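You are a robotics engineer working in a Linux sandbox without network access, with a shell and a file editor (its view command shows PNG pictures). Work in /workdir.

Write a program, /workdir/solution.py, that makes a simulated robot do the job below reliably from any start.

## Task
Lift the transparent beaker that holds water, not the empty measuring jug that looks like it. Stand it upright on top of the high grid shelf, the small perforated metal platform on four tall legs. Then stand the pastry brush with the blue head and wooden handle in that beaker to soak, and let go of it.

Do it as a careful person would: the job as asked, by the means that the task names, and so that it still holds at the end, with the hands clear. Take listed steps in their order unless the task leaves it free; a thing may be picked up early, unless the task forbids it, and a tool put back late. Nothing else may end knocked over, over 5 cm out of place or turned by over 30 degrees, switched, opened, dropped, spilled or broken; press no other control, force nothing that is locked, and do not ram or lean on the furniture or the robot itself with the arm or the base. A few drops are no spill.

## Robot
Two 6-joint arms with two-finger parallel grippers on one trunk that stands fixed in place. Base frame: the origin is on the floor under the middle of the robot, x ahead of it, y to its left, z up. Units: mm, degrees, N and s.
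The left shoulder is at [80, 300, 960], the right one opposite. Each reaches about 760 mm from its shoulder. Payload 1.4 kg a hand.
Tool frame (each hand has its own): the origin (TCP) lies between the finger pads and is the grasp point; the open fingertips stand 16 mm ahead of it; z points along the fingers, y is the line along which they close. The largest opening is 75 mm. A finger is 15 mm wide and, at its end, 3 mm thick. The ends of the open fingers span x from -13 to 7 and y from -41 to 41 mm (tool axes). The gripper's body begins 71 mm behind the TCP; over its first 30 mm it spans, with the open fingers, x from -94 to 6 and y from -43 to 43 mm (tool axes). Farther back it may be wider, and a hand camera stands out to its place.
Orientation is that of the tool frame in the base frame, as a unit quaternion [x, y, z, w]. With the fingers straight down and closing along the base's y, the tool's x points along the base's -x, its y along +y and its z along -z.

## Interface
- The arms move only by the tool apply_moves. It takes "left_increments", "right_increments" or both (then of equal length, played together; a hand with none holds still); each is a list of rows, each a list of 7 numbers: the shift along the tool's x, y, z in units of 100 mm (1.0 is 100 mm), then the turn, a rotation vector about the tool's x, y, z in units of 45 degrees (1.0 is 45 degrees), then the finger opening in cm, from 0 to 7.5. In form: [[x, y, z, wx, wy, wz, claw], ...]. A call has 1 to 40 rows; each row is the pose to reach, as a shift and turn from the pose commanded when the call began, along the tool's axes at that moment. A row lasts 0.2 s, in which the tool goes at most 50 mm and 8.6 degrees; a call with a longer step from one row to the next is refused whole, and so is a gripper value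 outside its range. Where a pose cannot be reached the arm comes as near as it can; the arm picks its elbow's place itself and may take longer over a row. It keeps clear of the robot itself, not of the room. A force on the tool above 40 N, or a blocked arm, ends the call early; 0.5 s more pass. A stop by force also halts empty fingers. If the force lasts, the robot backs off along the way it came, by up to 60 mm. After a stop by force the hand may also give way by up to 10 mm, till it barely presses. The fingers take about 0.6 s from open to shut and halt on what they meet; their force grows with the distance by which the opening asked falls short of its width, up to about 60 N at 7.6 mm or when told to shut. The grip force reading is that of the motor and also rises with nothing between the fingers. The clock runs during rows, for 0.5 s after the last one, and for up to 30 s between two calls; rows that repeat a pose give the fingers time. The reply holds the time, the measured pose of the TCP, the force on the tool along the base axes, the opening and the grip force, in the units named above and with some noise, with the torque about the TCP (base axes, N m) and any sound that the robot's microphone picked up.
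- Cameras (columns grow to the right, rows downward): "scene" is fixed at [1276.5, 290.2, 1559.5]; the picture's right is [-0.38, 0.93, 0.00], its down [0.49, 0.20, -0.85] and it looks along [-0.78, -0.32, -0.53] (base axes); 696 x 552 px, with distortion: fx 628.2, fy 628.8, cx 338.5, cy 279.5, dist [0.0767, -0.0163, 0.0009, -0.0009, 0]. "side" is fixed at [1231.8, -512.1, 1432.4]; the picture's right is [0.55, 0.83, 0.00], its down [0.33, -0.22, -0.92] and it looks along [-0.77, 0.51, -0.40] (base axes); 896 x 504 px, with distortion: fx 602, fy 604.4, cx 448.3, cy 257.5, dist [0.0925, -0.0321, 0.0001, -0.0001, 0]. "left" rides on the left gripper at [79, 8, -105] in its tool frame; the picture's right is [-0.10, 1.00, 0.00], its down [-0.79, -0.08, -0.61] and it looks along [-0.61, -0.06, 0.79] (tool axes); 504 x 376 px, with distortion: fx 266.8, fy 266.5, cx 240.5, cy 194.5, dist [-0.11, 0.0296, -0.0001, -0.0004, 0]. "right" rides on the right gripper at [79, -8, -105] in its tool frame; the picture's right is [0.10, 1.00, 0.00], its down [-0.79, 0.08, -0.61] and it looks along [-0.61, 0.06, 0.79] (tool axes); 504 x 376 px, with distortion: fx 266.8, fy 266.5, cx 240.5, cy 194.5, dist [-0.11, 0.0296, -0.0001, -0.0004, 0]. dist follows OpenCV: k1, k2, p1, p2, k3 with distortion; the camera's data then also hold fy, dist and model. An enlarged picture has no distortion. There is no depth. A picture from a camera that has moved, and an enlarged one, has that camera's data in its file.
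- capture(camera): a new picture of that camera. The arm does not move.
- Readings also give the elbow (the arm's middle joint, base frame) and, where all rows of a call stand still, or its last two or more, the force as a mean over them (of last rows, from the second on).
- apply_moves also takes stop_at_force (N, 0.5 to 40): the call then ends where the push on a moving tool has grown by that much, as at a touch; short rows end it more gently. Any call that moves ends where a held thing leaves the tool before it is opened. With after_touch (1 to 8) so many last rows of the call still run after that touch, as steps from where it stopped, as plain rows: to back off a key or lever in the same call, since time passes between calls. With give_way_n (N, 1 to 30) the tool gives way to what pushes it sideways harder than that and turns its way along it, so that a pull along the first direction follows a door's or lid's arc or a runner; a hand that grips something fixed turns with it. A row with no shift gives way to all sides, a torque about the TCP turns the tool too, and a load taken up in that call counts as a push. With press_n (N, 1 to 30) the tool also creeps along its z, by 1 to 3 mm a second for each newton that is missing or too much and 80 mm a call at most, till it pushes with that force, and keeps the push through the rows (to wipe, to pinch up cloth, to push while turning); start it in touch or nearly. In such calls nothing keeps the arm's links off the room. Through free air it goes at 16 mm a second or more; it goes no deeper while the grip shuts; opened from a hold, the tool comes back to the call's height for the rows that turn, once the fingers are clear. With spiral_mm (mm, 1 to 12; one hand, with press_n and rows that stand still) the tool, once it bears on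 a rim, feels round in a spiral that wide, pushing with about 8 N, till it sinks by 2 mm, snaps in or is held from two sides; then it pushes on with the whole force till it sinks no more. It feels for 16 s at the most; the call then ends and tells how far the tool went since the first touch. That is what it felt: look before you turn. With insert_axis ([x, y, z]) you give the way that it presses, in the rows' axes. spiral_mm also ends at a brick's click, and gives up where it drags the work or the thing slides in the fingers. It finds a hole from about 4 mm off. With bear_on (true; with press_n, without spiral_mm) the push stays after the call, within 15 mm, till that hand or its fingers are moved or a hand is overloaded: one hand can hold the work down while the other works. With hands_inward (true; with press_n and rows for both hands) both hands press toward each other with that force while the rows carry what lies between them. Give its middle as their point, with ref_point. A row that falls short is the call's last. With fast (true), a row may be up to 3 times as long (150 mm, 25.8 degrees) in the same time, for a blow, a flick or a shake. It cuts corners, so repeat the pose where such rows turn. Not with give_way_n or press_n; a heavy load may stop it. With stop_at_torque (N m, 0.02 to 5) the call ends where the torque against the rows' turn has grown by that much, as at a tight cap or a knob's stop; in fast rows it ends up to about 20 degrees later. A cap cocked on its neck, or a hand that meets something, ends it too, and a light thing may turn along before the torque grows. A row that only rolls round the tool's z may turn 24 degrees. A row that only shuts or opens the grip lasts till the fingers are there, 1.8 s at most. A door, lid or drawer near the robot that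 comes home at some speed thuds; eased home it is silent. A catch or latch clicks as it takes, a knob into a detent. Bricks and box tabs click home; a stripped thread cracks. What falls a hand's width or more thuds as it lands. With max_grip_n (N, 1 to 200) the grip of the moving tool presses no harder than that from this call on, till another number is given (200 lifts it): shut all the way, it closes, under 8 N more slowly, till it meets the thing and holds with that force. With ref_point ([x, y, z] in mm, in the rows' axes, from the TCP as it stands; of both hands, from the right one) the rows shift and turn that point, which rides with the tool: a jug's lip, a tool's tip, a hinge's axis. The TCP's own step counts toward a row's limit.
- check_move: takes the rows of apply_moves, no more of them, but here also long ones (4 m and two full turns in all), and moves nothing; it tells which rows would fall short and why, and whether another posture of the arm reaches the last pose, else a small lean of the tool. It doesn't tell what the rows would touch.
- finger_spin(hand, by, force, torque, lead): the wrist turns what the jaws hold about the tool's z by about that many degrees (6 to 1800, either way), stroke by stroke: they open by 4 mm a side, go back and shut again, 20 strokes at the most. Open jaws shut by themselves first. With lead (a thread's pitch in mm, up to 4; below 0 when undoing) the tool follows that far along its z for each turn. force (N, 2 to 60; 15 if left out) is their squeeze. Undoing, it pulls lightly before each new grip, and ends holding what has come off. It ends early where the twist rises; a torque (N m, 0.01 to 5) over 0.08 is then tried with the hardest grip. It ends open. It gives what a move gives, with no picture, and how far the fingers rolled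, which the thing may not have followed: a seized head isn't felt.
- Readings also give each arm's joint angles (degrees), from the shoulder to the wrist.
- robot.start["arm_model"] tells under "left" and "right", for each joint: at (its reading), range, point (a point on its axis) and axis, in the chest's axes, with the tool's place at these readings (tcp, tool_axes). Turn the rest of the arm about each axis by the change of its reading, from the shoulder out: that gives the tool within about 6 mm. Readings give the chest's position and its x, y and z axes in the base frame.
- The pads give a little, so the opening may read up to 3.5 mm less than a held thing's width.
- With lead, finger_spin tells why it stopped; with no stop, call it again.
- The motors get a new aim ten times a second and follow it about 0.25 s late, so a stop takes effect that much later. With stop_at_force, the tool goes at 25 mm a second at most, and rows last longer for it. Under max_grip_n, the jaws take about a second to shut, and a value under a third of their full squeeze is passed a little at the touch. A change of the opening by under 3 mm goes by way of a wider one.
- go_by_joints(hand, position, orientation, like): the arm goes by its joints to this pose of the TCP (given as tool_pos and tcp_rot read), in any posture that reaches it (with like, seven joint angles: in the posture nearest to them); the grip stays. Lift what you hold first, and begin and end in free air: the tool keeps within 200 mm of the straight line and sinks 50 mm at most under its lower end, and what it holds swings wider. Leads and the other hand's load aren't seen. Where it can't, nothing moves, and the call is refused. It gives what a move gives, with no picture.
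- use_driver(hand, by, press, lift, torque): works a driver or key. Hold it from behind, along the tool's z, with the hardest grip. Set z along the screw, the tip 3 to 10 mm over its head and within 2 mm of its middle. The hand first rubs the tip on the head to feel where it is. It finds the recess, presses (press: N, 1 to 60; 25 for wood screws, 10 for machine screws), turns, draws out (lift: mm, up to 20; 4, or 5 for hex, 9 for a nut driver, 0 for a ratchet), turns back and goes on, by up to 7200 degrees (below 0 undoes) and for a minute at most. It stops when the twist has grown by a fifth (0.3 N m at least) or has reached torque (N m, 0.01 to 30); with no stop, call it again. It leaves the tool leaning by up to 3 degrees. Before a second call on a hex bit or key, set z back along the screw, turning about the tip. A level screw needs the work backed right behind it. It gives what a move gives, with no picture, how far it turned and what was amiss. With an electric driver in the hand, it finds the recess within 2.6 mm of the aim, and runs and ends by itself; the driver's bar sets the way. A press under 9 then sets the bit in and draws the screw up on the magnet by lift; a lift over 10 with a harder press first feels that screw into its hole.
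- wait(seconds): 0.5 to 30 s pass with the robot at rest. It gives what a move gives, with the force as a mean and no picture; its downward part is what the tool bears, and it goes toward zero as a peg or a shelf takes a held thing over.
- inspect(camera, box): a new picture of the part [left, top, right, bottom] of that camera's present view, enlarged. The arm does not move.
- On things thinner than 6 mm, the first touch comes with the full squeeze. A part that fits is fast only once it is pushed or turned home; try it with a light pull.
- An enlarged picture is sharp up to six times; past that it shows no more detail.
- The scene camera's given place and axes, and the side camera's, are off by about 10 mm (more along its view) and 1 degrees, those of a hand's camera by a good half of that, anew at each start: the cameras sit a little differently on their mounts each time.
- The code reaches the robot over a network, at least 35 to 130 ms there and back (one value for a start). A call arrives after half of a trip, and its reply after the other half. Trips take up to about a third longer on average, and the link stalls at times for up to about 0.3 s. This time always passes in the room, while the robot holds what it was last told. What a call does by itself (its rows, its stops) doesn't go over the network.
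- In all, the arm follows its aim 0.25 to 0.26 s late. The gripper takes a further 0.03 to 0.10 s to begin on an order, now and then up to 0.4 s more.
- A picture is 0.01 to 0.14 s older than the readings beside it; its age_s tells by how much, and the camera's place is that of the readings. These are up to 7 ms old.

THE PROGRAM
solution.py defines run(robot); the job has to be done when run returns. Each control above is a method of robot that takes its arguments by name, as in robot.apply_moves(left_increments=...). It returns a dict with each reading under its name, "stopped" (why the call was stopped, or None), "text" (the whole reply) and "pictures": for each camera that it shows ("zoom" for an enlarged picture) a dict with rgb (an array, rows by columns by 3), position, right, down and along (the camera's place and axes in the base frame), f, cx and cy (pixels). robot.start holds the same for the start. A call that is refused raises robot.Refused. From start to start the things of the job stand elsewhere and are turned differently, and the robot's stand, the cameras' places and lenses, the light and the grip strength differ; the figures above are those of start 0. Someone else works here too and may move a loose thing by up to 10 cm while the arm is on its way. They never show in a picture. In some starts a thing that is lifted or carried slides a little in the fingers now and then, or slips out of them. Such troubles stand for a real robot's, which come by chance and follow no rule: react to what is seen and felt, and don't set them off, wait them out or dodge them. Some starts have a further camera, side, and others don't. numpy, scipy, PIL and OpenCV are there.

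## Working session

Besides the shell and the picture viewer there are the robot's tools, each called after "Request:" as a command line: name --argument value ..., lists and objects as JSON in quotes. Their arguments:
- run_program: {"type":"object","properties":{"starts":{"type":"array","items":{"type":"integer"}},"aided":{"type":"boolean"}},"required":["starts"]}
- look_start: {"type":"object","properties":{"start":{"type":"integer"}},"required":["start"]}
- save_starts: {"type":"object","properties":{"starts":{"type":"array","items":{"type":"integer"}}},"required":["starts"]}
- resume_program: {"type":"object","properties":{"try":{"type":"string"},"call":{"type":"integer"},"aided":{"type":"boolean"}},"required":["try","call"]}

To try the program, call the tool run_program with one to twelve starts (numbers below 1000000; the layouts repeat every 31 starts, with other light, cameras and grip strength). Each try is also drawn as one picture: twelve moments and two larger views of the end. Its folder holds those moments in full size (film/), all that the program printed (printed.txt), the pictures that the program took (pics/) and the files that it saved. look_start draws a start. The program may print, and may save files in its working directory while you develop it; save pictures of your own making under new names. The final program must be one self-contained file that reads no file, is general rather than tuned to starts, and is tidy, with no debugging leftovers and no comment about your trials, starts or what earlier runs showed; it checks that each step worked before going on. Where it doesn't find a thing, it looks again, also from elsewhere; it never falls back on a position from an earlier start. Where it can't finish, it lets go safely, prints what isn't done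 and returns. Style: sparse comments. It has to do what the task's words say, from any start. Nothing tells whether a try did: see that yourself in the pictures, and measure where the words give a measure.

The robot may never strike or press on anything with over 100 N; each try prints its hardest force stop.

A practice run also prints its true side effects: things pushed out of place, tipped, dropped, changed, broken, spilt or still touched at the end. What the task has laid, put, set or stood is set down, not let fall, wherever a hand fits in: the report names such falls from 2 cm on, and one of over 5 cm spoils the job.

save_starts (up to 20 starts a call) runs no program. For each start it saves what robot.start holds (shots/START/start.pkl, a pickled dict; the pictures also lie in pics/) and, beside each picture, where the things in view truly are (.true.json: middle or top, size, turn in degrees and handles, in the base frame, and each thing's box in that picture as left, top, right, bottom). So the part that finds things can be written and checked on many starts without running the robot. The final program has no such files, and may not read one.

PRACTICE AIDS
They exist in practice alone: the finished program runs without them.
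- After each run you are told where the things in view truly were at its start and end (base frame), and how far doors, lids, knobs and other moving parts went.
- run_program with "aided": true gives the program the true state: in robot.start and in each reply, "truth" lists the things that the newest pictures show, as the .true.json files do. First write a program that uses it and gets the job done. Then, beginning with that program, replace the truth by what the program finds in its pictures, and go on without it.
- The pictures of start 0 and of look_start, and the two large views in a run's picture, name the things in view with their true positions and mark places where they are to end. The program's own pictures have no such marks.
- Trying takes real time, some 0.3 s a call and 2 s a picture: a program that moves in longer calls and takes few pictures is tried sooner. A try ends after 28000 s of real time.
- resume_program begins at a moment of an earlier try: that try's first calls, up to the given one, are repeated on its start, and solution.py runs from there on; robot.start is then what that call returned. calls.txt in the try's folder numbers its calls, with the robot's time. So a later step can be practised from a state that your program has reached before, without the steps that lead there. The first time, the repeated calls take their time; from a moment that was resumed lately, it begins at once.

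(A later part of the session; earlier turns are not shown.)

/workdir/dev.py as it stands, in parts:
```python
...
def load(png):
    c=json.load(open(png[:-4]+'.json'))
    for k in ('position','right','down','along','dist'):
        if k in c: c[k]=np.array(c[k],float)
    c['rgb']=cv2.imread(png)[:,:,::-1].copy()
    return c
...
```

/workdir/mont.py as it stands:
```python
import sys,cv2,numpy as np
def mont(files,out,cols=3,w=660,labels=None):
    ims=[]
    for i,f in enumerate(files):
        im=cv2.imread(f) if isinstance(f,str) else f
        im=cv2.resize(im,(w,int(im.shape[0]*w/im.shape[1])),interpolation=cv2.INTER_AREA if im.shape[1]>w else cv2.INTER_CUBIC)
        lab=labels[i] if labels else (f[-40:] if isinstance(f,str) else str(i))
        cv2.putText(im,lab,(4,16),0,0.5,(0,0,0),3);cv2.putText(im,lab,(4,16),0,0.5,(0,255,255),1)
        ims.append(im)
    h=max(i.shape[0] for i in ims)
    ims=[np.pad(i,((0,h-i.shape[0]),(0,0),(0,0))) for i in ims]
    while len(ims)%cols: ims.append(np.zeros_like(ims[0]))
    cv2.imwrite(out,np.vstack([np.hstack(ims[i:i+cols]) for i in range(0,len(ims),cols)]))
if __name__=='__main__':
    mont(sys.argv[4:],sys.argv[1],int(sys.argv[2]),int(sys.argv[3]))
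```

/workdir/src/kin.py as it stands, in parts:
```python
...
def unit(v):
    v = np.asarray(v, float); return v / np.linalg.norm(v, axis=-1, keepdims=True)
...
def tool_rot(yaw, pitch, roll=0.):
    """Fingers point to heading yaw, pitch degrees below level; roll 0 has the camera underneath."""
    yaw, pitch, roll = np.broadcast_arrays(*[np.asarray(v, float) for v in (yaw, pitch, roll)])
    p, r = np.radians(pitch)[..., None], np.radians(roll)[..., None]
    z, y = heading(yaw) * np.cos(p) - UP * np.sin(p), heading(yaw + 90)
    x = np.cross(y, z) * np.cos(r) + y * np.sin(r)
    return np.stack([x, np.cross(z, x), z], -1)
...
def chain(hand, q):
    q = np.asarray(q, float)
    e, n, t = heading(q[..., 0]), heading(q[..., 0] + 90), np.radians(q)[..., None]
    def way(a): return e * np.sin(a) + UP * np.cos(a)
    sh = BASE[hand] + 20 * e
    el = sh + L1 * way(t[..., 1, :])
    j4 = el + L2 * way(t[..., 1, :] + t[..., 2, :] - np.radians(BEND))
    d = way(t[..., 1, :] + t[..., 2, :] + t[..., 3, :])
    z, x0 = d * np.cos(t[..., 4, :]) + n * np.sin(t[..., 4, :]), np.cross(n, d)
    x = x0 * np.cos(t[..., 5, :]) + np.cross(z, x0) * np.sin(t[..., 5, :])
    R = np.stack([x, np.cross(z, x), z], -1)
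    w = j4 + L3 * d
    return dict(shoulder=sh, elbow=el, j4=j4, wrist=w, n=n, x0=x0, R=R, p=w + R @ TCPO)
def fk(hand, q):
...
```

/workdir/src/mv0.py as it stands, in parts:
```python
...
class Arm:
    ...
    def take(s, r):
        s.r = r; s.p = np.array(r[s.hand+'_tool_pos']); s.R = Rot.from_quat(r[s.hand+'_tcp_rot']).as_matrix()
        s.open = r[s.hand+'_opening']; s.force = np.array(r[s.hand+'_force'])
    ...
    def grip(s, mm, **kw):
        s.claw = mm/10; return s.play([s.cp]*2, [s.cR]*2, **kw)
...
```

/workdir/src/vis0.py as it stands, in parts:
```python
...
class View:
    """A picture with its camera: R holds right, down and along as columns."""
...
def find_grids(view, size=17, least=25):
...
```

View /workdir/tmp/a.png

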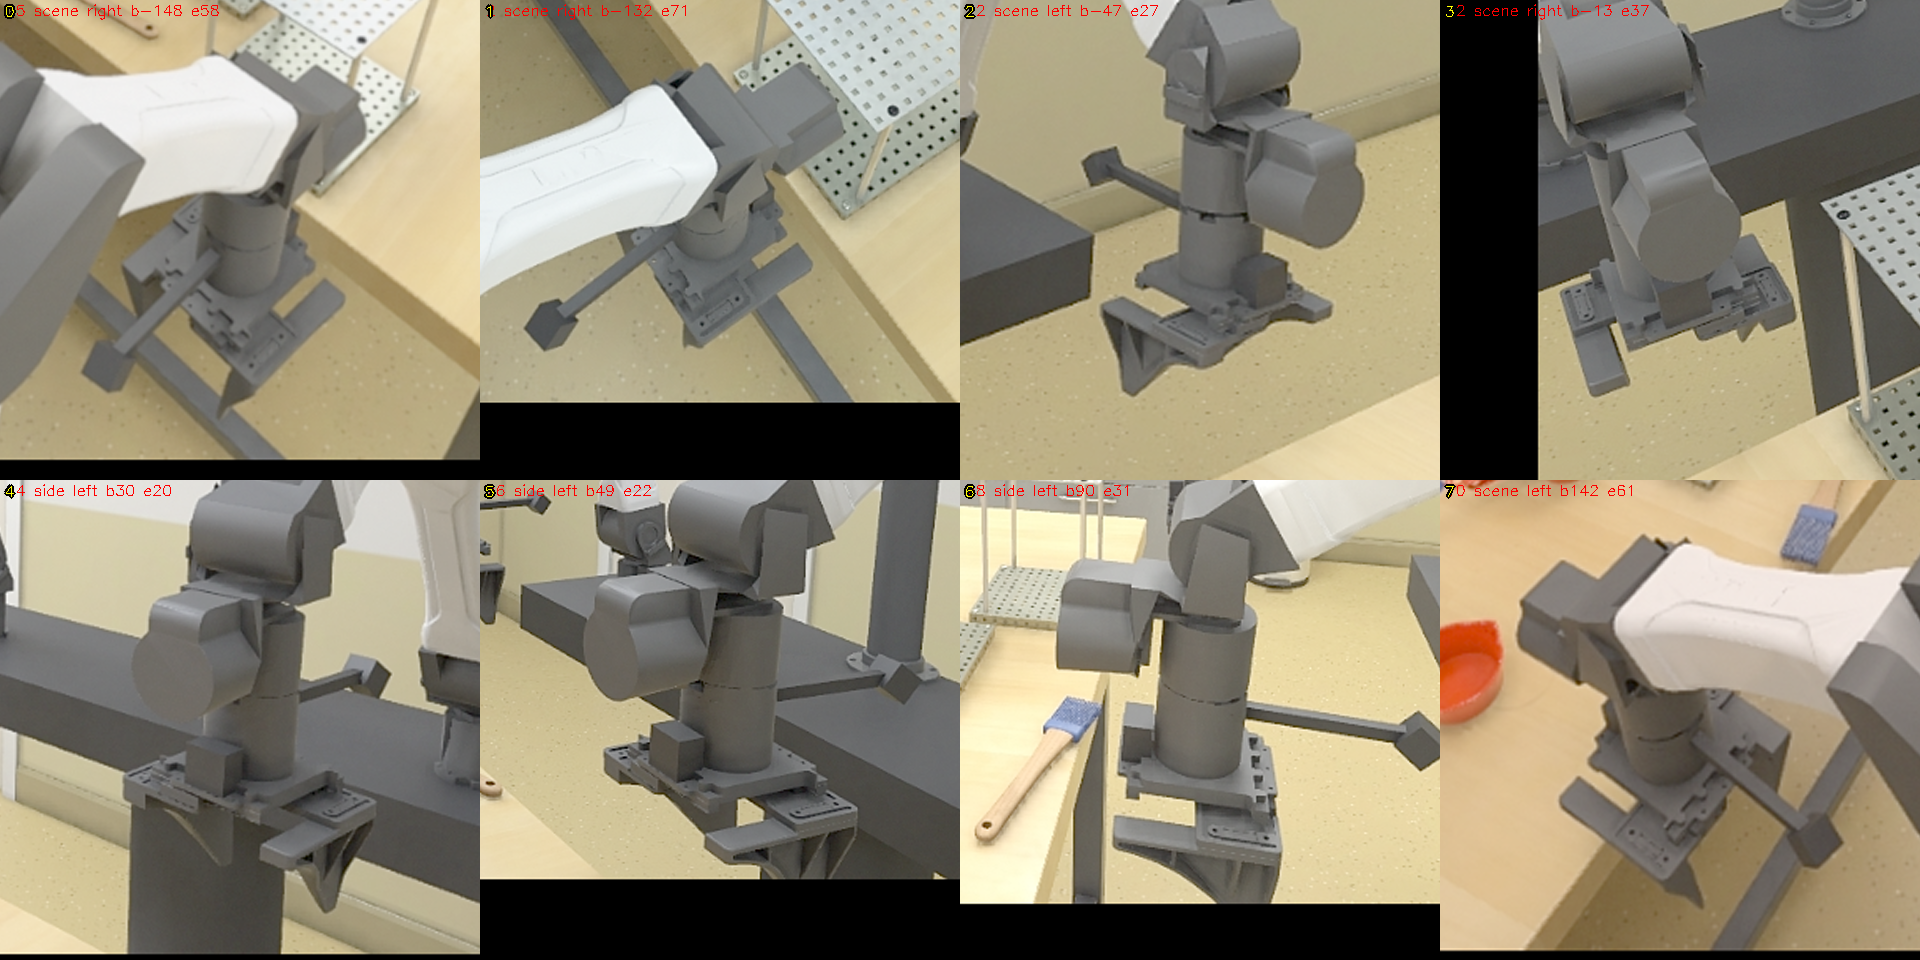

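```bash
cd /workdir && cat > tmp/h1.py <<'EOF'
import sys,time; sys.path.insert(0,'.')
from dev import *
exec(open('src/kin.py').read()+open('src/vis0.py').read())
np.set_printoptions(suppress=True,linewidth=200,precision=2)
A=find_holes
def B(view,size):
    img=cv2.GaussianBlur(cv2.resize(view.gray,None,fx=2,fy=2,interpolation=cv2.INTER_CUBIC),(0,0),1)
    k=cv2.getStructuringElement(cv2.MORPH_ELLIPSE,(size,size))
    ground=cv2.morphologyEx(img,cv2.MORPH_CLOSE,k)
    d=(ground-img)/(ground+10)
    top=cv2.dilate(d,np.ones((size//2|1,size//2|1)))
    _,_,st,mid=cv2.connectedComponentsWithStats(((d>.12)&(d>.5*top)).astype(np.uint8))
    ok=(st[:,4]>=size*size/60)&(st[:,4]<size*size)&(st[:,4]>.3*st[:,2]*st[:,3])
    return (mid[ok]+.5)/2-.5
def window(cells):
    G=np.zeros(cells.max(0).astype(int)+25); G[tuple((cells+12).astype(int).T)]=1
    S=ndimage.uniform_filter(G,12,mode='constant')*144; o=np.sort(S.ravel()); return round(o[-1]),round(o[-1]-o[-2])
for s in (2,5,12,17):
    D=pickle.load(open(f'tmp/cal{s}.pkl','rb')); sh=np.array(D['T']['high grid shelf']['top'])
    print(s,list(D['log'][0]['pic'].keys()),D['start']['left_tcp_rot'],D['start']['left_tool_pos'])
    for k,L in list(enumerate(D['log']))[16:44:2]:
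        v=View(L['pic']); out=[]
        for fn in (A,B):
            find_holes=fn; t=time.time()
            gs=find_grids(v,17,40)
            out.append(' '.join('%s%d/%.2f%s'%('T' if v.p[2]+g['origin'][2]>1000 else 'l',len(g['cells']),g['rms'],window(g['cells']) if v.p[2]+g['origin'][2]>1000 else '') for g in gs)+' %.1fs'%(time.time()-t))
        print(s,k,'d%.0f el%.0f'%(np.linalg.norm(v.p-sh),np.degrees(np.arcsin(unit(v.p-sh)[2]))),'%-70s|%s'%tuple(out))
EOF
python3 tmp/h1.py
```

```text
2 ['position', 'right', 'down', 'along', 'f', 'cx', 'cy', 'fy', 'dist', 'model', 'age_s', 'rgb'] [0.004, 1.0, 0.004, 0.003] [398.1, 300.1, 884.7]
2 16 d265 el8 l229/0.28 0.2s                                                        |l165/0.16 l54/0.37 0.0s
2 18 d326 el5 l176/0.23 0.1s                                                        |l161/0.18 0.0s
2 20 d205 el13 l144/0.24 0.1s                                                        |l137/0.21 0.0s
2 22 d281 el29 l89/0.27 T150/0.32(144, 10) 0.1s                                      |l83/0.23 T145/0.23(144, 11) 0.0s
2 24 d365 el41 l107/0.18 T148/0.30(144, 11) 0.1s                                     |l103/0.15 T144/0.16(144, 12) 0.0s
2 26 d310 el44 l51/0.17 T136/0.25(135, 3) 0.1s                                       |l47/0.08 T136/0.25(135, 3) 0.0s
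2 28 d376 el35 l142/0.27 l99/0.13 T149/0.19(143, 9) 0.1s                             |l130/0.12 l93/0.12 T144/0.17(143, 11) 0.0s
2 30 d265 el34 l265/0.19 T140/0.13(140, 8) 0.1s                                      |l109/0.15 l148/0.15 T140/0.13(140, 8) 0.1s
2 32 d313 el34 l153/0.16 T144/0.20(142, 9) 0.1s                                      |l83/0.14 l66/0.13 T142/0.19(142, 10) 0.0s
2 34 d334 el54 l69/0.16 T145/0.29(142, 10) 0.1s                                      |l69/0.15 T140/0.29(140, 10) 0.0s
2 36 d315 el46 l105/0.22 T144/0.26(142, 10) l75/0.14 0.1s                            |l99/0.15 T143/0.27(143, 11) l73/0.12 0.0s
2 38 d329 el35 l126/0.13 T145/0.19(144, 11) 0.1s                                     |l122/0.10 T144/0.18(144, 12) 0.0s
2 40 d273 el34 l122/0.33 l98/0.13 T104/0.47(102, 2) 0.1s                             |l119/0.20 l91/0.12 T97/0.31(97, 0) 0.0s
2 42 d349 el34 l110/0.20 T144/0.18(144, 12) 0.1s                                     |l106/0.17 T144/0.19(144, 12) 0.0s
5 ['position', 'right', 'down', 'along', 'f', 'cx', 'cy', 'fy', 'dist', 'model', 'age_s', 'rgb'] [0.002, 1.0, -0.003, -0.001] [396.6, 299.1, 885.2]
5 16 d431 el10 l98/0.20 l109/0.14 0.1s                                               |l98/0.22 l92/0.12 0.0s
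5 18 d247 el30 l183/0.29 T54/0.54(54, 0) 0.1s                                        |l93/0.20 l83/0.20 T54/0.55(54, 0) 0.0s
5 20 d277 el14 l180/0.22 T107/0.19(106, 2) 0.1s                                      |l118/0.13 l50/0.11 T106/0.19(106, 3) 0.0s
5 22 d291 el35 l53/0.34 T147/0.28(144, 11) 0.1s                                      |l53/0.34 T144/0.14(144, 12) 0.0s
5 24 d269 el35 l87/0.23 T163/0.55(144, 6) 0.1s                                       |l86/0.23 T146/0.28(144, 11) 0.0s
5 26 d349 el44 l113/0.13 T138/0.25(135, 6) 0.1s                                      |l109/0.10 T133/0.23(133, 6) 0.0s
5 28 d302 el38 l112/0.17 T128/0.22(125, 3) 0.1s                                      |l103/0.16 T123/0.16(123, 3) 0.0s
5 30 d298 el57 l61/0.22 T149/0.49(141, 8) l44/0.11 0.1s                              |l59/0.19 T143/0.42(139, 7) l41/0.09 0.1s
5 32 d326 el33 l173/0.14 T144/0.13(144, 12) 0.1s                                     |l117/0.11 T154/0.23(144, 10) 0.0s
5 34 d329 el38 l138/0.16 T113/0.20(111, 3) 0.1s                                      |l132/0.13 T111/0.18(111, 4) 0.0s
5 36 d364 el49 l84/0.15 T127/0.19(127, 6) 0.1s                                       |l84/0.16 T121/0.17(121, 3) 0.0s
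5 38 d201 el57 T117/0.72(112, 0) 0.1s                                                |T118/0.62(114, 0) 0.0s
5 40 d375 el32 T125/0.16(124, 4) 0.1s                                                |T124/0.16(124, 4) 0.0s
5 42 d224 el29 T148/0.52(143, 11) 0.1s                                               |T144/0.23(143, 11) 0.0s
12 ['position', 'right', 'down', 'along', 'f', 'cx', 'cy', 'fy', 'dist', 'model', 'age_s', 'rgb'] [0.0, 1.0, -0.004, -0.008] [393.1, 300.7, 891.8]
12 16 d439 el11 l126/0.26 l112/0.11 0.1s                                              |l111/0.25 l109/0.11 0.0s
12 18 d329 el14 l93/0.59 l95/0.30 T57/0.27(57, 0) 0.1s                                |l120/0.15 l45/0.14 T59/0.28(59, 0) 0.0s
12 20 d356 el6 l138/0.25 l61/0.34 0.1s                                               |l127/0.15 l59/0.34 0.0s
12 22 d321 el32 l137/0.15 T144/0.47(131, 5) 0.1s                                      |l132/0.12 T137/0.38(131, 5) 0.0s
12 24 d307 el36 l127/0.14 T146/0.16(144, 11) 0.1s                                     |l126/0.15 T146/0.16(144, 10) 0.0s
12 26 d264 el28 l130/0.20 l85/0.17 T63/0.51(59, 0) 0.1s                               |l126/0.18 l84/0.13 T62/0.35(61, 0) 0.0s
12 28 d361 el44 l102/0.13 T150/0.24(144, 9) 0.1s                                      |l97/0.11 T144/0.20(144, 12) 0.0s
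12 30 d232 el46 l80/0.24 T147/0.50(141, 9) 0.1s                                       |l79/0.22 T142/0.29(142, 10) 0.0s
12 32 d283 el33 T101/0.28(101, 0) 0.1s                                                |T100/0.26(100, 0) 0.0s
12 34 d196 el68 T118/1.62(97, 2) T43/0.66(40, 1) 0.1s                                 |T126/0.92(121, 3) 0.0s
12 36 d185 el39 T101/0.54(100, 0) 0.1s                                                |T98/0.45(97, 0) 0.0s
12 38 d291 el52 l58/0.19 T139/0.24(138, 9) 0.1s                                       |l56/0.18 T139/0.24(138, 9) 0.0s
12 40 d313 el40 l131/0.12 T146/0.22(144, 11) 0.1s                                     |l130/0.12 T144/0.17(144, 12) 0.0s
12 42 d309 el42 l110/0.27 T142/0.21(142, 10) 0.1s                                     |l100/0.13 T143/0.22(142, 10) 0.0s
17 ['position', 'right', 'down', 'along', 'f', 'cx', 'cy', 'fy', 'dist', 'model', 'age_s', 'rgb'] [0.005, 1.0, 0.003, 0.0] [396.9, 299.1, 885.6]
17 16 d324 el14 l141/0.18 l40/0.42 T88/0.17(88, 0) 0.1s                               |l62/0.13 l69/0.11 T80/0.11(80, 0) 0.1s
17 18 d225 el4 l138/0.27 0.1s                                                        |l125/0.23 0.0s
17 20 d244 el17 l148/0.36 0.1s                                                        |l129/0.20 0.0s
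17 22 d339 el49 l92/0.20 T98/0.48(96, 0) l113/0.16 T43/0.35(43, 0) 0.1s               |l85/0.18 T128/0.37(128, 8) l97/0.11 0.0s
17 24 d264 el42 l65/0.14 T134/0.32(132, 5) 0.1s                                       |l65/0.14 T128/0.30(128, 1) 0.0s
17 26 d318 el50 l90/0.22 T62/0.34(61, 0) 0.1s                                         |l85/0.18 T69/0.39(69, 0) 0.0s
17 28 d283 el32 l105/0.12 T150/0.24(144, 7) 0.1s                                      |l104/0.12 T144/0.15(144, 12) 0.0s
17 30 d340 el47 l93/0.13 T124/0.31(121, 5) 0.1s                                       |l93/0.12 T101/0.33(101, 4) 0.0s
17 32 d280 el40 l118/0.12 l68/0.22 T148/0.38(140, 6) 0.1s                             |l116/0.13 T152/0.46(142, 7) l46/0.10 0.0s
17 34 d297 el45 l105/0.13 T143/0.39(141, 9) l56/0.14 0.1s                             |l99/0.09 T143/0.39(142, 9) l52/0.10 0.0s
17 36 d329 el43 l116/0.16 T139/0.34(136, 3) 0.1s                                      |l110/0.13 T138/0.30(136, 4) 0.0s
17 38 d297 el39 l107/0.24 l67/0.19 T143/0.29(143, 11) 0.1s                            |l106/0.28 l55/0.17 T143/0.28(143, 11) 0.0s
17 40 d296 el35 l111/0.13 l111/0.30 T73/0.25(72, 0) 0.1s                              |l105/0.14 l66/0.20 T70/0.15(70, 0) 0.1s
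17 42 d290 el30 l86/0.19 T144/0.13(143, 10) 0.1s                                      |l81/0.13 T143/0.12(143, 11) 0.0s
```

```bash
cd /workdir && cat > src/a_kin.py <<'EOF'
"""Stands the beaker of water on the high grid shelf, then stands the pastry brush in it."""
import copy

import cv2
import numpy as np
from scipy import ndimage
from scipy.optimize import least_squares
from scipy.spatial import cKDTree
from scipy.spatial.transform import Rotation

UP = np.array([0., 0., 1.])
HANDS = ('left', 'right')


class Trouble(Exception):
    """A step did not work."""


# ---------------------------------------------------------------- geometry

def length(v):
    return np.linalg.norm(v, axis=-1)


def unit(v):
    return np.asarray(v, float) / np.maximum(length(v), 1e-9)[..., None]


def dot(a, b):
    return (a * b).sum(-1)


def apply(R, v):
    return (R @ np.asarray(v, float)[..., None])[..., 0]


def inverse(R):
    return np.swapaxes(R, -1, -2)


def rotv(v):
    v = np.asarray(v, float)
    return Rotation.from_rotvec(v.reshape(-1, 3)).as_matrix().reshape(v.shape + (3,))


def logm(R):
    return Rotation.from_matrix(R.reshape(-1, 3, 3)).as_rotvec().reshape(R.shape[:-1])


def spin(axis, deg):
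    return rotv(np.asarray(axis, float) * np.radians(deg)[..., None])


def angle(a, b):
    return np.degrees(np.arccos(np.clip(dot(unit(a), unit(b)), -1, 1)))


def heading(deg):
    a = np.radians(deg)
    return np.stack([np.cos(a), np.sin(a), 0 * a], -1)


def bearing(v):
    return np.degrees(np.arctan2(v[..., 1], v[..., 0]))


def wrap(value, period=360.):
    return (value + period / 2) % period - period / 2


def combos(*values):
    return [v.ravel().astype(float) for v in np.meshgrid(*values, indexing='ij')]


def tool_rot(yaw, pitch, roll=0.):
    """Fingers point to heading yaw, pitch degrees below level; roll 0 has the camera underneath."""
    yaw, pitch, roll = np.broadcast_arrays(*[np.asarray(v, float) for v in (yaw, pitch, roll)])
    p, r = np.radians(pitch)[..., None], np.radians(roll)[..., None]
    z, y = heading(yaw) * np.cos(p) - UP * np.sin(p), heading(yaw + 90)
    x = np.cross(y, z) * np.cos(r) + y * np.sin(r)
    return np.stack([x, np.cross(z, x), z], -1)


# ---------------------------------------------------------------- the arms' build

BASE = {'left': np.array([60., 300., 960.]), 'right': np.array([60., -300., 960.])}
UPPER, FORE, BEND, WRIST = 264., 252.2, 13.77, 74.
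REACH_OUT = np.array([44., 0., 166.7])
Q_LOW = np.array([-100., -60., 26., -83., -82., -106.])
Q_HIGH = np.array([100., 110., 150., 83., 82., 106.])
LINK_KG = np.array([1.47, .98, .47, .4, .7])
SAG = np.array([0., .06, .06, .35, .35, .35])  # degrees that a joint gives per N m


def ik(hand, p, R):
    """Joint angles for a tool pose, and by how much it lies beyond the arm's reach."""
    w = p - R @ REACH_OUT - BASE[hand]
    a = bearing(w)
    e, n, z = heading(a), heading(a + 90), R[..., 2]
    s = (np.arctan2(dot(z, e), z[..., 2]) + np.pi / 2) % (2 * np.pi) - np.pi / 2
    x0 = np.cross(n, e * np.sin(s)[..., None] + UP * np.cos(s)[..., None])
    q5 = np.arcsin(np.clip(dot(z, n), -1, 1))
    q6 = np.arctan2(dot(np.cross(x0, R[..., 0]), z), dot(x0, R[..., 0]))
    r, h = dot(w, e) - 20 - WRIST * np.sin(s), w[..., 2] - WRIST * np.cos(s)
    span = np.hypot(r, h)
    bend = np.arccos(np.clip((span ** 2 - UPPER ** 2 - FORE ** 2) / (2 * UPPER * FORE), -1, 1))
    q2 = np.arctan2(r, h) - np.arctan2(FORE * np.sin(bend), UPPER + FORE * np.cos(bend))
    q3 = bend + np.radians(BEND)
    return np.degrees(np.stack([np.radians(a), q2, q3, s - q2 - q3, q5, q6], -1)), span - UPPER - FORE


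def chain(hand, q):
    q = np.asarray(q, float)
    e, n, t = heading(q[..., 0]), heading(q[..., 0] + 90), np.radians(q)[..., None]

    def way(a):
        return e * np.sin(a) + UP * np.cos(a)

    shoulder = BASE[hand] + 20 * e
    elbow = shoulder + UPPER * way(t[..., 1, :])
    knuckle = elbow + FORE * way(t[..., 1, :] + t[..., 2, :] - np.radians(BEND))
    d = way(t[..., 1, :] + t[..., 2, :] + t[..., 3, :])
    z, x0 = d * np.cos(t[..., 4, :]) + n * np.sin(t[..., 4, :]), np.cross(n, d)
    x = x0 * np.cos(t[..., 5, :]) + np.cross(z, x0) * np.sin(t[..., 5, :])
    R = np.stack([x, np.cross(z, x), z], -1)
    wrist = knuckle + WRIST * d
    return dict(shoulder=shoulder, elbow=elbow, knuckle=knuckle, wrist=wrist, n=n, x0=x0, R=R,
                p=wrist + R @ REACH_OUT)


def fk(hand, q):
    c = chain(hand, q)
    return c['p'], c['R']


def slack(q):
    """Degrees left to the nearest joint limit."""
    return np.minimum(q - Q_LOW, Q_HIGH - q).min(-1)


def sag(hand, q, kg=0., at=(0., 0., 0.)):
    """How far the joints give under the arm's weight and a load at a point of the tool frame."""
    c = chain(hand, q)
    R, wrist = c['R'], c['wrist']
    weights = [(c['shoulder'] + c['elbow']) / 2, (c['elbow'] + c['knuckle']) / 2,
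               (c['knuckle'] + wrist) / 2 - 20 * c['x0'], wrist + 10 * R[..., 2], wrist + R @ [3., 0., 80.],
               c['p'] + R @ np.asarray(at, float)]
    masses = np.r_[LINK_KG, kg]
    joints = [(c['shoulder'], c['n']), (c['elbow'], c['n']), (c['knuckle'], c['n']), (wrist, -c['x0']),
              (wrist, R[..., 2])]
    torque = [0 * wrist[..., 0]]
    for j, (origin, axis) in enumerate(joints):
        lever = sum(m * (w - origin) for m, w in zip(masses[j:], weights[j:]))
        torque.append(.00981 * (lever[..., 0] * axis[..., 1] - lever[..., 1] * axis[..., 0]))
    return SAG * np.stack(torque, -1)

EOF
cat > src/b_vis.py <<'EOF'

# ---------------------------------------------------------------- pictures

PITCH, SHELF_HOLES, SHELF_HALF = 12.7, 12, 76.
SHELF_RISE, PLATE_THICK = 168., 13.


class View:
    """A picture with its camera: R holds right, down and along as columns."""

    def __init__(self, pic):
        self.rgb = np.ascontiguousarray(pic['rgb'])
        self.p = np.array(pic['position'], float)
        u, _, vt = np.linalg.svd(np.column_stack([pic['right'], pic['down'], pic['along']]))
        self.R = u @ vt
        self.f = np.array([pic['f'], pic.get('fy', pic['f'])], float)
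        self.c = np.array([pic['cx'], pic['cy']], float)
        self.dist = np.array(pic.get('dist', np.zeros(5)), float)
        self.size = np.array(self.rgb.shape[1::-1])
        self.gray = cv2.cvtColor(self.rgb, cv2.COLOR_RGB2GRAY).astype(np.float32)

    def pixel(self, d):
        z = np.maximum(d[..., 2], 1e-3)
        x, y = np.clip(d[..., 0] / z, -3, 3), np.clip(d[..., 1] / z, -3, 3)
        k1, k2, p1, p2, _ = self.dist
        r = np.minimum(x * x + y * y, 2.)
        g = 1 + k1 * r + k2 * r * r
        return np.stack([x * g + 2 * p1 * x * y + p2 * (r + 2 * x * x),
                         y * g + p1 * (r + 2 * y * y) + 2 * p2 * x * y], -1) * self.f + self.c

    def project(self, P):
        return self.pixel((np.asarray(P, float) - self.p) @ self.R)

    def normal(self, uv):
        n = (np.asarray(uv, float).reshape(-1, 1, 2) - self.c) / self.f
        return cv2.undistortPointsIter(n, np.eye(3), self.dist, None, None, (3, 20, 1e-6)).reshape(-1, 2)

    def rays(self, uv):
        n = self.normal(uv)
        return unit(np.c_[n, np.ones(len(n))] @ self.R.T)

    def on_level(self, uv, z):
        d = self.rays(uv)
        return self.p + d * ((z - self.p[2]) / np.minimum(d[:, 2:], -1e-3))

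    def holds(self, uv, margin=0):
        return ((uv >= margin) & (uv <= self.size - 1 - margin)).all(-1)


def sample(img, uv):
    flat = np.ascontiguousarray(uv.reshape(-1, 2), np.float32)
    flat = np.resize(flat, (-(-len(flat) // 4096), 4096, 2))
    out = cv2.remap(img, flat, None, cv2.INTER_LINEAR, borderMode=cv2.BORDER_REPLICATE)
    return out.reshape((-1,) + img.shape[2:])[:uv.size // 2].reshape(uv.shape[:-1] + img.shape[2:])


def peak(profile, offsets):
    """Place and height of each row's maximum, between the samples."""
    k = np.clip(profile.argmax(1), 1, len(offsets) - 2)
    a, b, c = (profile[np.arange(len(k)), k + i] for i in (-1, 0, 1))
    shift = np.clip((a - c) / np.minimum(2 * (a - 2 * b + c), -1e-9), -1, 1)
    return offsets[k] + shift * (offsets[1] - offsets[0]), b


def find_holes(view, size, dark):
    img = cv2.GaussianBlur(cv2.resize(view.rgb, None, fx=2, fy=2, interpolation=cv2.INTER_CUBIC), (0, 0), 1)
    if dark:
        img = cv2.cvtColor(img, cv2.COLOR_RGB2GRAY)
        kernel = cv2.getStructuringElement(cv2.MORPH_ELLIPSE, (size, size))
        ground = cv2.morphologyEx(img, cv2.MORPH_CLOSE, kernel).astype(np.float32)
        d = (ground - img) / (ground + 10) / 2
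    else:
        ground = cv2.medianBlur(img, size).astype(np.float32)
        d = length(img - ground) / (length(ground) + 20)
    top = cv2.dilate(d, np.ones((size // 2 | 1, size // 2 | 1)))
    _, _, st, mid = cv2.connectedComponentsWithStats(((d > .06) & (d > .5 * top)).astype(np.uint8))
    ok = (st[:, 4] >= size * size / 60) & (st[:, 4] < size * size) & (st[:, 4] > .3 * st[:, 2] * st[:, 3])
    return (mid[ok] + .5) / 2 - .5


class Grid:
    """A level patch of perforation: its axes and one point of it in the camera's frame."""

    def __init__(self, view, cells, seen, flat):
        A = np.linalg.lstsq(np.c_[cells, np.ones(len(cells))], flat, rcond=None)[0]
        quarter = np.round(np.arctan2(A[0, 1] - A[1, 0], A[0, 0] + A[1, 1]) / (np.pi / 2))
        cells = np.round(cells @ spin(UP, 90 * quarter)[:2, :2].T).astype(int)
        cells -= cells.min(0)
        n = SHELF_HOLES
        count = np.zeros(cells.max(0) + 2 * n + 1)
        count[tuple((cells + n).T)] = 1
        count = ndimage.uniform_filter(count, n, mode='constant') * n * n
        second, best = np.sort(count.ravel())[-2:]
        self.whole = best > 100 and best - second > 3.5 and best > .88 * len(cells)
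        if self.whole:
            cells = cells - (np.array(np.unravel_index(count.argmax(), count.shape)) - n - .5)
            keep = np.abs(cells).max(1) < n / 2
            cells, seen, flat = cells[keep], seen[keep], flat[keep]
        else:
            cells = cells - np.round(cells.mean(0))
        self.points = X = np.c_[cells * PITCH, np.zeros(len(cells))]
        height = PITCH / np.sqrt(abs(np.linalg.det(A[:2])))

        def misfit(v):
            d = (X + v[3:]) @ (rotv(v[:3]) @ view.R)
            return ((d[:, :2] / d[:, 2:] - seen) * view.f).ravel()

        fit = least_squares(misfit, np.r_[0, 0, 0, (flat * height - X[:, :2]).mean(0), -height],
                            loss='cauchy', f_scale=.3, x_scale=[.01] * 3 + [3] * 3)
        self.axes = (rotv(fit.x[:3]) @ view.R).T
        self.spot = self.axes @ fit.x[3:]
        self.rms = np.sqrt(np.mean(fit.fun ** 2))
        self.doubt = np.degrees(np.sqrt(np.diag(np.linalg.pinv(fit.jac.T @ fit.jac))[:3])) * self.rms


def find_grids(view, size=17, dark=True, least=45):
    uv = find_holes(view, size, dark)
    if len(uv) >= least:
        uv = uv[view.rays(uv)[:, 2] < -.12]
    if len(uv) < least:
        return []
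    d, seen = view.rays(uv), view.normal(uv)
    flat = d[:, :2] / -d[:, 2:]
    tree, used, grids = cKDTree(flat), np.zeros(len(uv), bool), []
    seed = np.array([(i, j) for i in (-1, 0, 1) for j in (-1, 0, 1)], float)
    near = tree.query(flat, 7)[1]
    for i in np.argsort(d[:, 2]):
        if used[i]:
            continue
        steps = flat[near[i, 1:]] - flat[i]
        a, across = steps[0], steps[0, ::-1] * [-1, 1]
        b = steps[np.argmin(length(steps - across))]
        miss, members = tree.query(flat[i] + seed @ np.array([a, b]))
        if length(b - across) > .6 * length(a) or miss.max() > .22 * length(a) or used[members].any():
            continue
        cells = seed
        for _ in range(14):
            H = cv2.findHomography(seen[members], cells)[0]
            if H is None:
                break
            exact = cv2.perspectiveTransform(seen[None], H)[0]
            whole = np.round(exact)
            fits = (length(exact - whole) < .14) & ~used
            fits[fits] = cKDTree(cells).query(whole[fits], p=np.inf)[0] <= 2
            grew = fits.sum() > len(members)
            if fits.sum() >= 9:
                cells, members = whole[fits], np.flatnonzero(fits)
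            if not grew:
                break
        inner = cKDTree(cells).query_ball_point(cells, 1.5, return_length=True) >= 4
        cells, members = cells[inner], members[inner]
        if len(members) >= least:
            used[members] = True
            grids.append(Grid(view, cells, seen[members], flat[members]))
    return grids


# Outline of the fully open left gripper in its tool frame; the right one is its mirror image.
FINGER_OUT = np.array([[6, 41.3, 10], [6, 42.7, 2], [6, 44.2, -6], [6, 46.2, -14], [6, 49.5, -22],
                       [6, 52.9, -30], [6, 56.3, -38]])
FINGER_IN = np.array([[-10, 38.3, 13], [-16, 38.7, 8], [-22, 38.9, 2], [-28, 39.4, -4], [-34, 39.9, -10],
                      [-42, 40.5, -19]])


def fit_mount(view, hand):
    """How far a hand's camera, placed in the tool frame, sits off, from where it sees the open fingers."""
    def both(one, slide):
        return np.r_[one, one * [1, -1, 1], slide] * [1, 1 if hand == 'left' else -1, 1]

    P = both(np.r_[FINGER_OUT, FINGER_IN, [[6, 39.5, 15.6]]], [[6, y, -63.8] for y in (24, 18, 12)])
    out = both(np.r_[[[0, 1, 0]] * 7, [[0, -1, 0]] * 6, [[.79, 0, .61]]], [[0, 0, 1]] * 3)
    along = unit(both(np.r_[np.gradient(FINGER_OUT, axis=0), np.gradient(FINGER_IN, axis=0), [[0, 1, 0]]],
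                      [[0, 1, 0]] * 3))
    warm = np.sqrt(np.maximum(view.rgb.astype(np.float32) @ np.float32([.6, .6, -.7]), 1))
    uv = view.project(P)
    n = unit(view.project(P + .1 * along) - uv)[:, ::-1] * [1, -1]
    n *= np.sign(dot(n, view.project(P + .1 * out) - uv))[:, None]
    shifts = np.mgrid[-13:13.1:1, -13:13.1:1, -27:27.1:2].reshape(3, -1).T @ view.R.T
    uv, soft = view.project(P - shifts[:, None]), cv2.GaussianBlur(warm, (0, 0), 1.2)
    x = shifts[np.tanh((sample(soft, uv + 2 * n) - sample(soft, uv - 2 * n)) / 1.5).sum(1).argmax()]
    soft = cv2.GaussianBlur(warm, (0, 0), .8)
    for reach in (5, 4, 3):
        t, uv = np.arange(-reach, reach + .1, .5), view.project(P - x)
        line = uv[:, None] + n[:, None] * t[:, None]
        d, height = peak(sample(soft, line + .7 * n[:, None]) - sample(soft, line - .7 * n[:, None]), t)
        fit = least_squares(lambda x: (dot(view.project(P - x) - uv, n) - d) * (height > .15), x,
                            loss='cauchy', f_scale=reach / 4)
        x = fit.x
    return x, np.mean((np.abs(fit.fun) < 1.5) & (height > .15))

EOF
cat > tmp/cal7.py <<'EOF'
import sys,time; sys.path.insert(0,'.')
from dev import *
exec(open('src/a_kin.py').read()+open('src/b_vis.py').read())
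np.set_printoptions(suppress=True,linewidth=220,precision=2)
def prep(s,hand):
    D=pickle.load(open(f'runs/005_start{s}/calib.pkl','rb')); sh=np.array(D['T']['high grid shelf']['top']); st=D['start']
    v=View(st['pictures'][hand]); R=Rotation.from_quat(st[hand+'_tcp_rot']).as_matrix()
    v.p,v.R=R.T@(v.p-st[hand+'_tool_pos']),R.T@v.R; mp,mR=v.p,v.R
    mx=fit_mount(v,hand)[0]; M=[]
    for k,L in enumerate(D['log']):
        if L['hand']!=hand: continue
        v=View(L['pic']); R=v.R@mR.T; p=v.p-R@mp; q=ik(hand,p,R)[0]
        for g in find_grids(v):
            o=v.p+v.R@g.spot-sh
            if abs(o[0]-60)>220 or abs(o[1]-100)>250: continue
            if abs(o[2])<50: kind=0
            elif abs(o[2]+168)<50: kind=1 if o[1]<90 else 2
            else: continue
            M.append(dict(k=k,q=q,g=g,kind=kind))
    return sh,mp,mR,mx,M
if __name__=='__main__':
  P={(s,h):prep(s,h) for s in (2,5,12,17) for h in HANDS}
  pickle.dump({k:v[:4]+([dict(m,g=m['g'].__dict__) for m in v[4]],) for k,v in P.items()},open('tmp/marks.pkl','wb'))
  for k,v in P.items(): print(k,v[1],v[3],len(v[4]))
  print(v[2].round(4))
EOF
python3 tmp/cal7.py
cat > tmp/cal8.py <<'EOF'
import sys,time; sys.path.insert(0,'.')
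from dev import *
exec(open('src/a_kin.py').read()+open('src/b_vis.py').read())
np.set_printoptions(suppress=True,linewidth=220,precision=2)
P=pickle.load(open('tmp/marks.pkl','rb'))
def errs(hand,M,x,sh,mp,mR):
    q=np.array([m['q'] for m in M]); p,R=fk(hand,q+x[:6]+sag(hand,q))
    p=p+R@(mp+x[6:9]); R=R@rotv(np.radians(x[9:12]))@mR
    e=np.degrees(logm(R@np.array([m['g']['axes'] for m in M])))
    o=p+apply(R,[m['g']['spot'] for m in M])-sh; o[:,2]+=168*np.array([m['kind']>0 for m in M])
    ex=np.array([m['g']['whole'] and m['kind']<2 for m in M]); half=np.array([0 if m['g']['whole'] else 6.35 for m in M])
    o[~ex,:2]=wrap(o[~ex,:2]+half[~ex,None]+np.array([6.35 if m['g']['whole'] and m['kind']==2 else 0 for m in M])[~ex,None]*0,12.7)
    return np.c_[e,o],ex
def fit(hand,M,sh,mp,mR,mx):
    sig=np.array([2,2,2,4,4,4]+[1.]*3+[.6]*3); m0=np.r_[np.zeros(6),mx,0,0,0]; x=m0.copy()
    S=np.array([np.r_[np.hypot(.12,4*m['g']['doubt']),1.2,1.2,1.2] for m in M])
    for stage in (0,1):
        def res(x):
            r,ex=errs(hand,M,x,sh,mp,mR); r[~ex,3:5]*=stage; r=(r/S).ravel()
            return np.r_[np.sign(r)*np.sqrt(9*np.log1p(r*r/9)),(x-m0)/sig]
        x=least_squares(res,x,x_scale=sig).x
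    return x
if __name__=='__main__':
 for (s,hand),(sh,mp,mR,mx,M) in P.items():
    x=fit(hand,M,sh,mp,mR,mx); r,ex=errs(hand,M,x,sh,mp,mR)
    print(s,hand,'off',x[:6],'dm',x[6:9]-mx,x[9:],'rms',np.sqrt((r**2).mean(0)),'whole',ex.sum())
    if (s,hand) in((2,'left'),(12,'right')):
        for m,e in zip(M,r): print('   ',m['k'],m['kind'],int(m['g']['whole']),len(m['g']['points']),'%.2f'%m['g']['rms'],m['g']['doubt'],e,m['q'].round(0))
EOF
python3 tmp/cal8.py
```

```text
(2, 'left') [  78.54    8.6  -104.5 ] [-0.41 -2.62 -6.63] 29
(2, 'right') [  78.98   -7.44 -104.35] [ 2.26 -1.07  1.48] 45
(5, 'left') [  79.74    6.66 -104.28] [ 4.69 -3.09 -6.67] 38
(5, 'right') [  79.89   -8.26 -104.1 ] [-2.36 -2.42 -4.84] 35
(12, 'left') [  77.58    7.96 -104.34] [-3.01 -3.92  7.  ] 40
(12, 'right') [  78.75   -8.02 -104.22] [-5.19 -5.27  6.81] 30
(17, 'left') [  79.99    8.92 -103.95] [-14.46   2.74   4.03] 36
(17, 'right') [  79.06   -7.4  -104.54] [-0.99 -1.49 -8.42] 40
[[ 0.1  -0.79 -0.61]
 [ 1.    0.08  0.06]
 [-0.   -0.61  0.79]]
2 left off [ 0.04  1.23 -2.96  5.66  1.29  3.71] dm [0.72 0.04 2.83] [-0.51 -0.5   0.08] rms [0.54 0.82 0.13 4.17 2.08 9.83] whole 2
    0 2 0 200 0.19 [0.03 0.02 0.02] [ 0.2   0.05 -0.24 -0.98  0.55 -1.23] [ -11.   38.   74.   35.  -48. -100.]
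    0 1 0 77 0.14 [0.06 0.05 0.04] [ 0.16  0.07 -0.19 -1.39  0.85 -1.78] [ -11.   38.   74.   35.  -48. -100.]
    1 2 0 98 0.20 [0.05 0.06 0.05] [ 0.03 -0.11 -0.23 -0.11 -0.57  0.37] [-20.  32.  84.  18. -26. -77.]
    1 1 0 59 0.28 [0.11 0.12 0.06] [ 0.2  -0.1  -0.24 -0.79 -0.15  0.47] [-20.  32.  84.  18. -26. -77.]
    3 2 0 188 0.21 [0.03 0.02 0.02] [ 0.16  0.11 -0.1  -0.91  1.73 -0.12] [-34.  43.  46.  57.   6.  47.]
    4 1 0 81 0.43 [0.13 0.13 0.06] [-0.14 -0.02 -0.14 -2.35 -2.05 -0.23] [-36.  41.  65.  25.  -2. -95.]
    4 2 0 61 0.18 [0.15 0.08 0.05] [-0.31 -0.03 -0.19 -1.59 -2.24 -1.23] [-36.  41.  65.  25.  -2. -95.]
    5 2 0 129 0.25 [0.05 0.04 0.03] [ 0.01  0.29  0.   -2.19  0.19 -1.57] [-49.  51.  39.  50.  31.  56.]
    6 2 0 148 0.15 [0.02 0.02 0.02] [-0.1  -0.07  0.11  3.05  1.86  1.13] [-27.  27.  94.   8.  -3. -93.]
    7 2 0 173 0.21 [0.03 0.02 0.02] [-0.22 -0.38 -0.13  3.97 -2.51  6.66] [-37.  49.  32.  70.   9.  61.]
    7 1 0 58 0.11 [0.06 0.1  0.04] [-0.29 -0.49 -0.08  3.83 -2.85  6.64] [-37.  49.  32.  70.   9.  61.]
    8 2 0 94 0.26 [0.07 0.07 0.05] [-0.26 -0.16  0.04  1.03 -1.3   2.35] [ -43.   24.   94.   -1.   38. -103.]
    9 2 0 151 0.17 [0.02 0.03 0.02] [ 0.1  -0.08 -0.12  2.33  3.14  1.19] [-17.  23.  95.  16. -14. -87.]
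    10 2 0 162 0.22 [0.03 0.03 0.02] [ 0.17  0.2  -0.02 -0.8   1.41 -0.61] [-38.  29.  74.  36.   9.  57.]
    11 2 0 150 0.20 [0.03 0.03 0.02] [ 0.02 -0.12  0.14  2.86  3.7   1.75] [ -26.   25.   82.   33.    3. -103.]
    12 2 0 160 0.21 [0.03 0.03 0.02] [0.05 0.16 0.13 0.73 0.15 1.64] [-40.  24. 101.  -5.  22.  94.]
    13 2 0 114 0.26 [0.06 0.08 0.05] [ 0.02  0.13  0.15 -0.66  0.32 -0.67] [-46.  34.  86.   9.  28. 102.]
    13 1 1 124 0.13 [0.03 0.03 0.03] [  0.     0.23   0.14 -12.84   0.14   0.02] [-46.  34.  86.   9.  28. 102.]
    14 2 0 129 0.17 [0.03 0.03 0.02] [-0.11  0.15  0.05  0.64  2.46 -2.57] [-31.  46.  45.  51.  -5. -94.]
    15 2 0 132 0.19 [0.04 0.04 0.03] [ 0.04 -0.03 -0.05 -1.1   1.51  0.91] [-41.  39.  61.  48.  26.  95.]
    15 1 1 115 0.09 [0.02 0.02 0.02] [  0.01   0.04  -0.06 -13.75   1.44   0.9 ] [-41.  39.  61.  48.  26.  95.]
    16 2 0 165 0.17 [0.02 0.02 0.02] [-0.13  0.11  0.06  4.99  0.46 -0.36] [-30.  54.  32.  67.  -7. -87.]
    16 1 0 54 0.39 [0.2  0.16 0.07] [-0.12 -0.01  0.18  5.76 -0.18 -0.1 ] [-30.  54.  32.  67.  -7. -87.]
    17 1 0 50 0.43 [0.26 0.26 0.09] [  2.09   2.96  -0.05  -2.53  -4.64 -35.12] [ -35.   48.   47.   46.   -3. -104.]
    17 2 0 82 0.15 [0.09 0.05 0.03] [  1.88   3.17  -0.07  -2.99  -4.54 -37.97] [ -35.   48.   47.   46.   -3. -104.]
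    18 2 0 161 0.18 [0.02 0.03 0.02] [ 0.05 -0.03 -0.08  0.67  2.94 -0.27] [-21.  35.  71.  39. -15. -82.]
    19 2 0 105 0.27 [0.05 0.06 0.04] [ 0.16  0.07 -0.04 -0.02  1.31  1.35] [-34.  28.  79.  27.   0.  70.]
    20 2 0 137 0.21 [0.03 0.04 0.03] [-0.1   0.03 -0.04 -0.34 -1.08 -1.77] [-43.  49.  36.  48.  34. -97.]
    21 2 0 151 0.18 [0.03 0.03 0.02] [-0.03 -0.08 -0.21  0.59  1.39 -0.8 ] [-19.  42.  58.  24. -13. -87.]
2 right off [ 0.92 -1.46  0.84 -1.39 -2.27  1.17] dm [-0.62  0.21  0.42] [ 0.04 -0.54 -0.11] rms [0.34 0.2  0.14 0.84 2.05 0.66] whole 13
5 left off [-0.22 -1.92  1.44 -2.04  0.2  -1.11] dm [ 0.45 -0.89  0.63] [-0.93 -0.23  0.7 ] rms [0.08 0.15 0.14 1.12 1.34 0.93] whole 2
5 right off [ 0.99 -2.73  2.38 -4.02 -1.34  0.07] dm [ 1.97 -0.88 -3.92] [ 0.27 -0.66  0.54] rms [0.48 0.52 0.27 2.14 1.64 3.22] whole 10
12 left off [-0.45 -2.28  1.26 -4.33  0.86 -0.53] dm [-1.03  0.08  0.36] [-0.02 -0.2  -0.1 ] rms [0.1  0.11 0.14 3.61 1.17 0.97] whole 3
12 right off [ 1.17 -4.09  3.82 -5.27 -0.82  4.04] dm [-1.63 -0.82 -4.73] [-0.59 -0.55  0.83] rms [ 1.61  1.8   0.16  6.04  5.34 19.31] whole 10
    22 1 1 132 0.12 [0.05 0.05 0.02] [-0.46  0.22  0.08  0.14 -0.5  -6.8 ] [-1. -1. 84. 63. 27. 65.]
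    22 0 1 131 0.17 [0.04 0.04 0.03] [-0.85  0.51  0.02  1.11  1.26 -6.  ] [-1. -1. 84. 63. 27. 65.]
    23 2 0 140 0.11 [0.02 0.02 0.01] [-0.39  0.23 -0.05  1.8  -2.33  6.19] [ 42.  46.  31.  59. -23.  75.]
    23 1 0 69 0.11 [0.04 0.05 0.02] [-0.45  0.24 -0.09  1.92 -2.61  8.05] [ 42.  46.  31.  59. -23.  75.]
    24 1 0 126 0.15 [0.05 0.05 0.02] [ 0.18  0.05 -0.19 -1.07 -1.21 -1.21] [ 31.  -5.  95.  32. -35. -68.]
    24 0 1 144 0.13 [0.03 0.03 0.02] [ 0.1   0.26 -0.18 -0.16 -1.89 -1.05] [ 31.  -5.  95.  32. -35. -68.]
    25 2 0 137 0.20 [0.04 0.03 0.02] [ 0.24  0.01  0.1   3.39  4.94 11.92] [36. 50. 31. 51. -6. 81.]
    25 1 0 70 0.31 [0.11 0.16 0.06] [ 0.18  0.03  0.05  3.92  4.63 11.21] [36. 50. 31. 51. -6. 81.]
    26 1 1 127 0.19 [0.07 0.06 0.03] [ 1.63 -3.9  -0.23 20.66  6.04 36.47] [22.  5. 90. 38. -0. 92.]
    26 2 0 79 0.12 [0.08 0.05 0.03] [ 1.58 -3.93 -0.23 -4.7   5.42 48.97] [22.  5. 90. 38. -0. 92.]
    26 0 0 61 0.23 [0.1  0.08 0.05] [ 1.51 -3.7  -0.24 -2.6   1.25 38.31] [22.  5. 90. 38. -0. 92.]
    28 1 0 97 0.11 [0.07 0.07 0.03] [ 0.48  0.13  0.01 -2.23  1.44 -2.79] [ 38.  -6.  91.  32. -48. -87.]
    28 0 1 144 0.20 [0.06 0.06 0.03] [ 0.16  0.56  0.09 -1.48 -0.16 -1.91] [ 38.  -6.  91.  32. -48. -87.]
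    30 1 0 79 0.23 [0.15 0.18 0.05] [ 1.35 -0.93 -0.03  1.99  6.17  9.58] [  34.   -0.  107.   11.  -27. -103.]
    30 0 1 142 0.30 [0.06 0.06 0.04] [ 0.79 -0.52  0.03 -0.01  2.76 10.8 ] [  34.   -0.  107.   11.  -27. -103.]
    32 0 0 100 0.27 [0.07 0.06 0.05] [-0.18  0.43  0.13  0.5   0.94 -0.37] [ 12.   3.  72.  55.  16. -57.]
    33 2 0 100 0.17 [0.05 0.05 0.02] [ 0.54  0.22  0.02 -5.13 -0.14  5.35] [  45.   21.   91.    8.  -25. -103.]
    33 2 0 45 0.18 [0.21 0.21 0.12] [ 0.97 -1.21 -0.27 -5.02  6.08 -5.4 ] [  45.   21.   91.    8.  -25. -103.]
    34 0 0 124 0.85 [0.39 0.4  0.1 ] [ -3.37   3.17   0.15  -4.46  -1.33 -13.26] [ 33.  46.  26.  74. -35. -82.]
    35 2 0 121 0.13 [0.03 0.03 0.01] [ 0.49 -0.14  0.23  3.09 -4.38 17.19] [ 48.  52.  34.  49. -42. -70.]
    36 0 0 98 0.46 [0.11 0.1  0.08] [-0.23  0.24 -0.17  1.45  1.58  8.64] [ 26.  26.  55.  49. -19. -37.]
    38 1 0 56 0.18 [0.26 0.3  0.07] [-0.21 -0.27  0.03  1.97  0.82  7.15] [ 30.  20.  54.  66. -32. -73.]
    38 0 1 138 0.24 [0.08 0.08 0.03] [-0.64  0.1   0.06  1.75  1.23  8.46] [ 30.  20.  54.  66. -32. -73.]
    39 2 0 80 0.30 [0.08 0.07 0.04] [ -2.31   2.8    0.31   1.8   -2.26 -15.51] [ 40.  52.  28.  52. -33. -45.]
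    40 1 1 131 0.13 [0.05 0.06 0.02] [ 4.55 -3.54  0.19 19.51 21.53 44.58] [ 48.   0.  98.  35. -53. -87.]
    40 0 1 144 0.17 [0.04 0.03 0.02] [ 4.21 -3.15  0.14 10.31  8.54 44.16] [ 48.   0.  98.  35. -53. -87.]
    41 2 0 91 0.17 [0.06 0.06 0.02] [-1.08  1.01  0.18 -1.62 -3.31  0.04] [ 42.  42.  39.  66. -22. -82.]
    42 1 0 100 0.13 [0.06 0.07 0.02] [ 0.33 -0.17 -0.21  0.5  -3.58 -0.39] [ 38.  -4.  89.  41. -32. -76.]
    42 0 1 142 0.22 [0.06 0.05 0.03] [ 0.02  0.29 -0.13  0.84 -4.55  0.3 ] [ 38.  -4.  89.  41. -32. -76.]
    43 2 0 83 0.46 [0.23 0.1  0.05] [ -2.76   2.86   0.32   2.69  -4.97 -20.3 ] [ 45.  53.  31.  60. -19. -80.]
17 left off [-0.42 -1.98  1.73 -2.09  0.88 -4.11] dm [ 0.64 -0.03  0.04] [-0.27 -0.31 -0.02] rms [0.14 0.15 0.18 1.26 1.62 1.29] whole 2
17 right off [ 1.86 -1.19  0.35 -1.98 -4.16 -1.72] dm [-0.52  0.31 -2.94] [-0.27 -0.18 -0.25] rms [0.37 0.3  0.22 1.38 1.79 1.41] whole 9
```

```bash
cd /workdir && cat src/a_kin.py src/b_vis.py > solution.py && sed 's/Rot\.from/Rotation.from/' src/mv0.py >> solution.py && cat >> solution.py <<'EOF'
import time
def run(robot):
    hand='right'; a=Arm(robot,hand); log=[]
    a.line(a.cp+[-40,0,60]); a.joints(np.array([0,-5,80,70,0,0.])); a.grip(0)
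    for k,q in enumerate(([40,53,27,53,-33,-45],[48,0,98,35,-53,-87],[36,50,31,51,-6,81],[22,5,91,38,0,92],[45,53,30,61,-19,-80])):
        a.joints(np.array(q,float))
        for w in (0,0,0.1,.2,.3,.5,1,2):
            time.sleep(w); r=robot.capture(camera=hand)
            p=np.array(r[hand+'_tool_pos']); R=Rotation.from_quat(r[hand+'_tcp_rot']).as_matrix()
            v=View(r['pictures'][hand]); log.append((k,r['time'],p,R,r['pictures'][hand]))
    for k,t,p,R,pic in log:
        v=View(pic); gs=find_grids(v)
        g=max([g for g in gs if (v.p+v.R@g.spot)[2]<950],key=lambda g:len(g.points),default=None)
        if g: print(k,t,p,np.degrees(logm(v.R@g.axes)).round(2),(v.p+v.R@g.spot).round(1),len(g.points),pic['age_s'])
EOF
```

```text
(no output)
```

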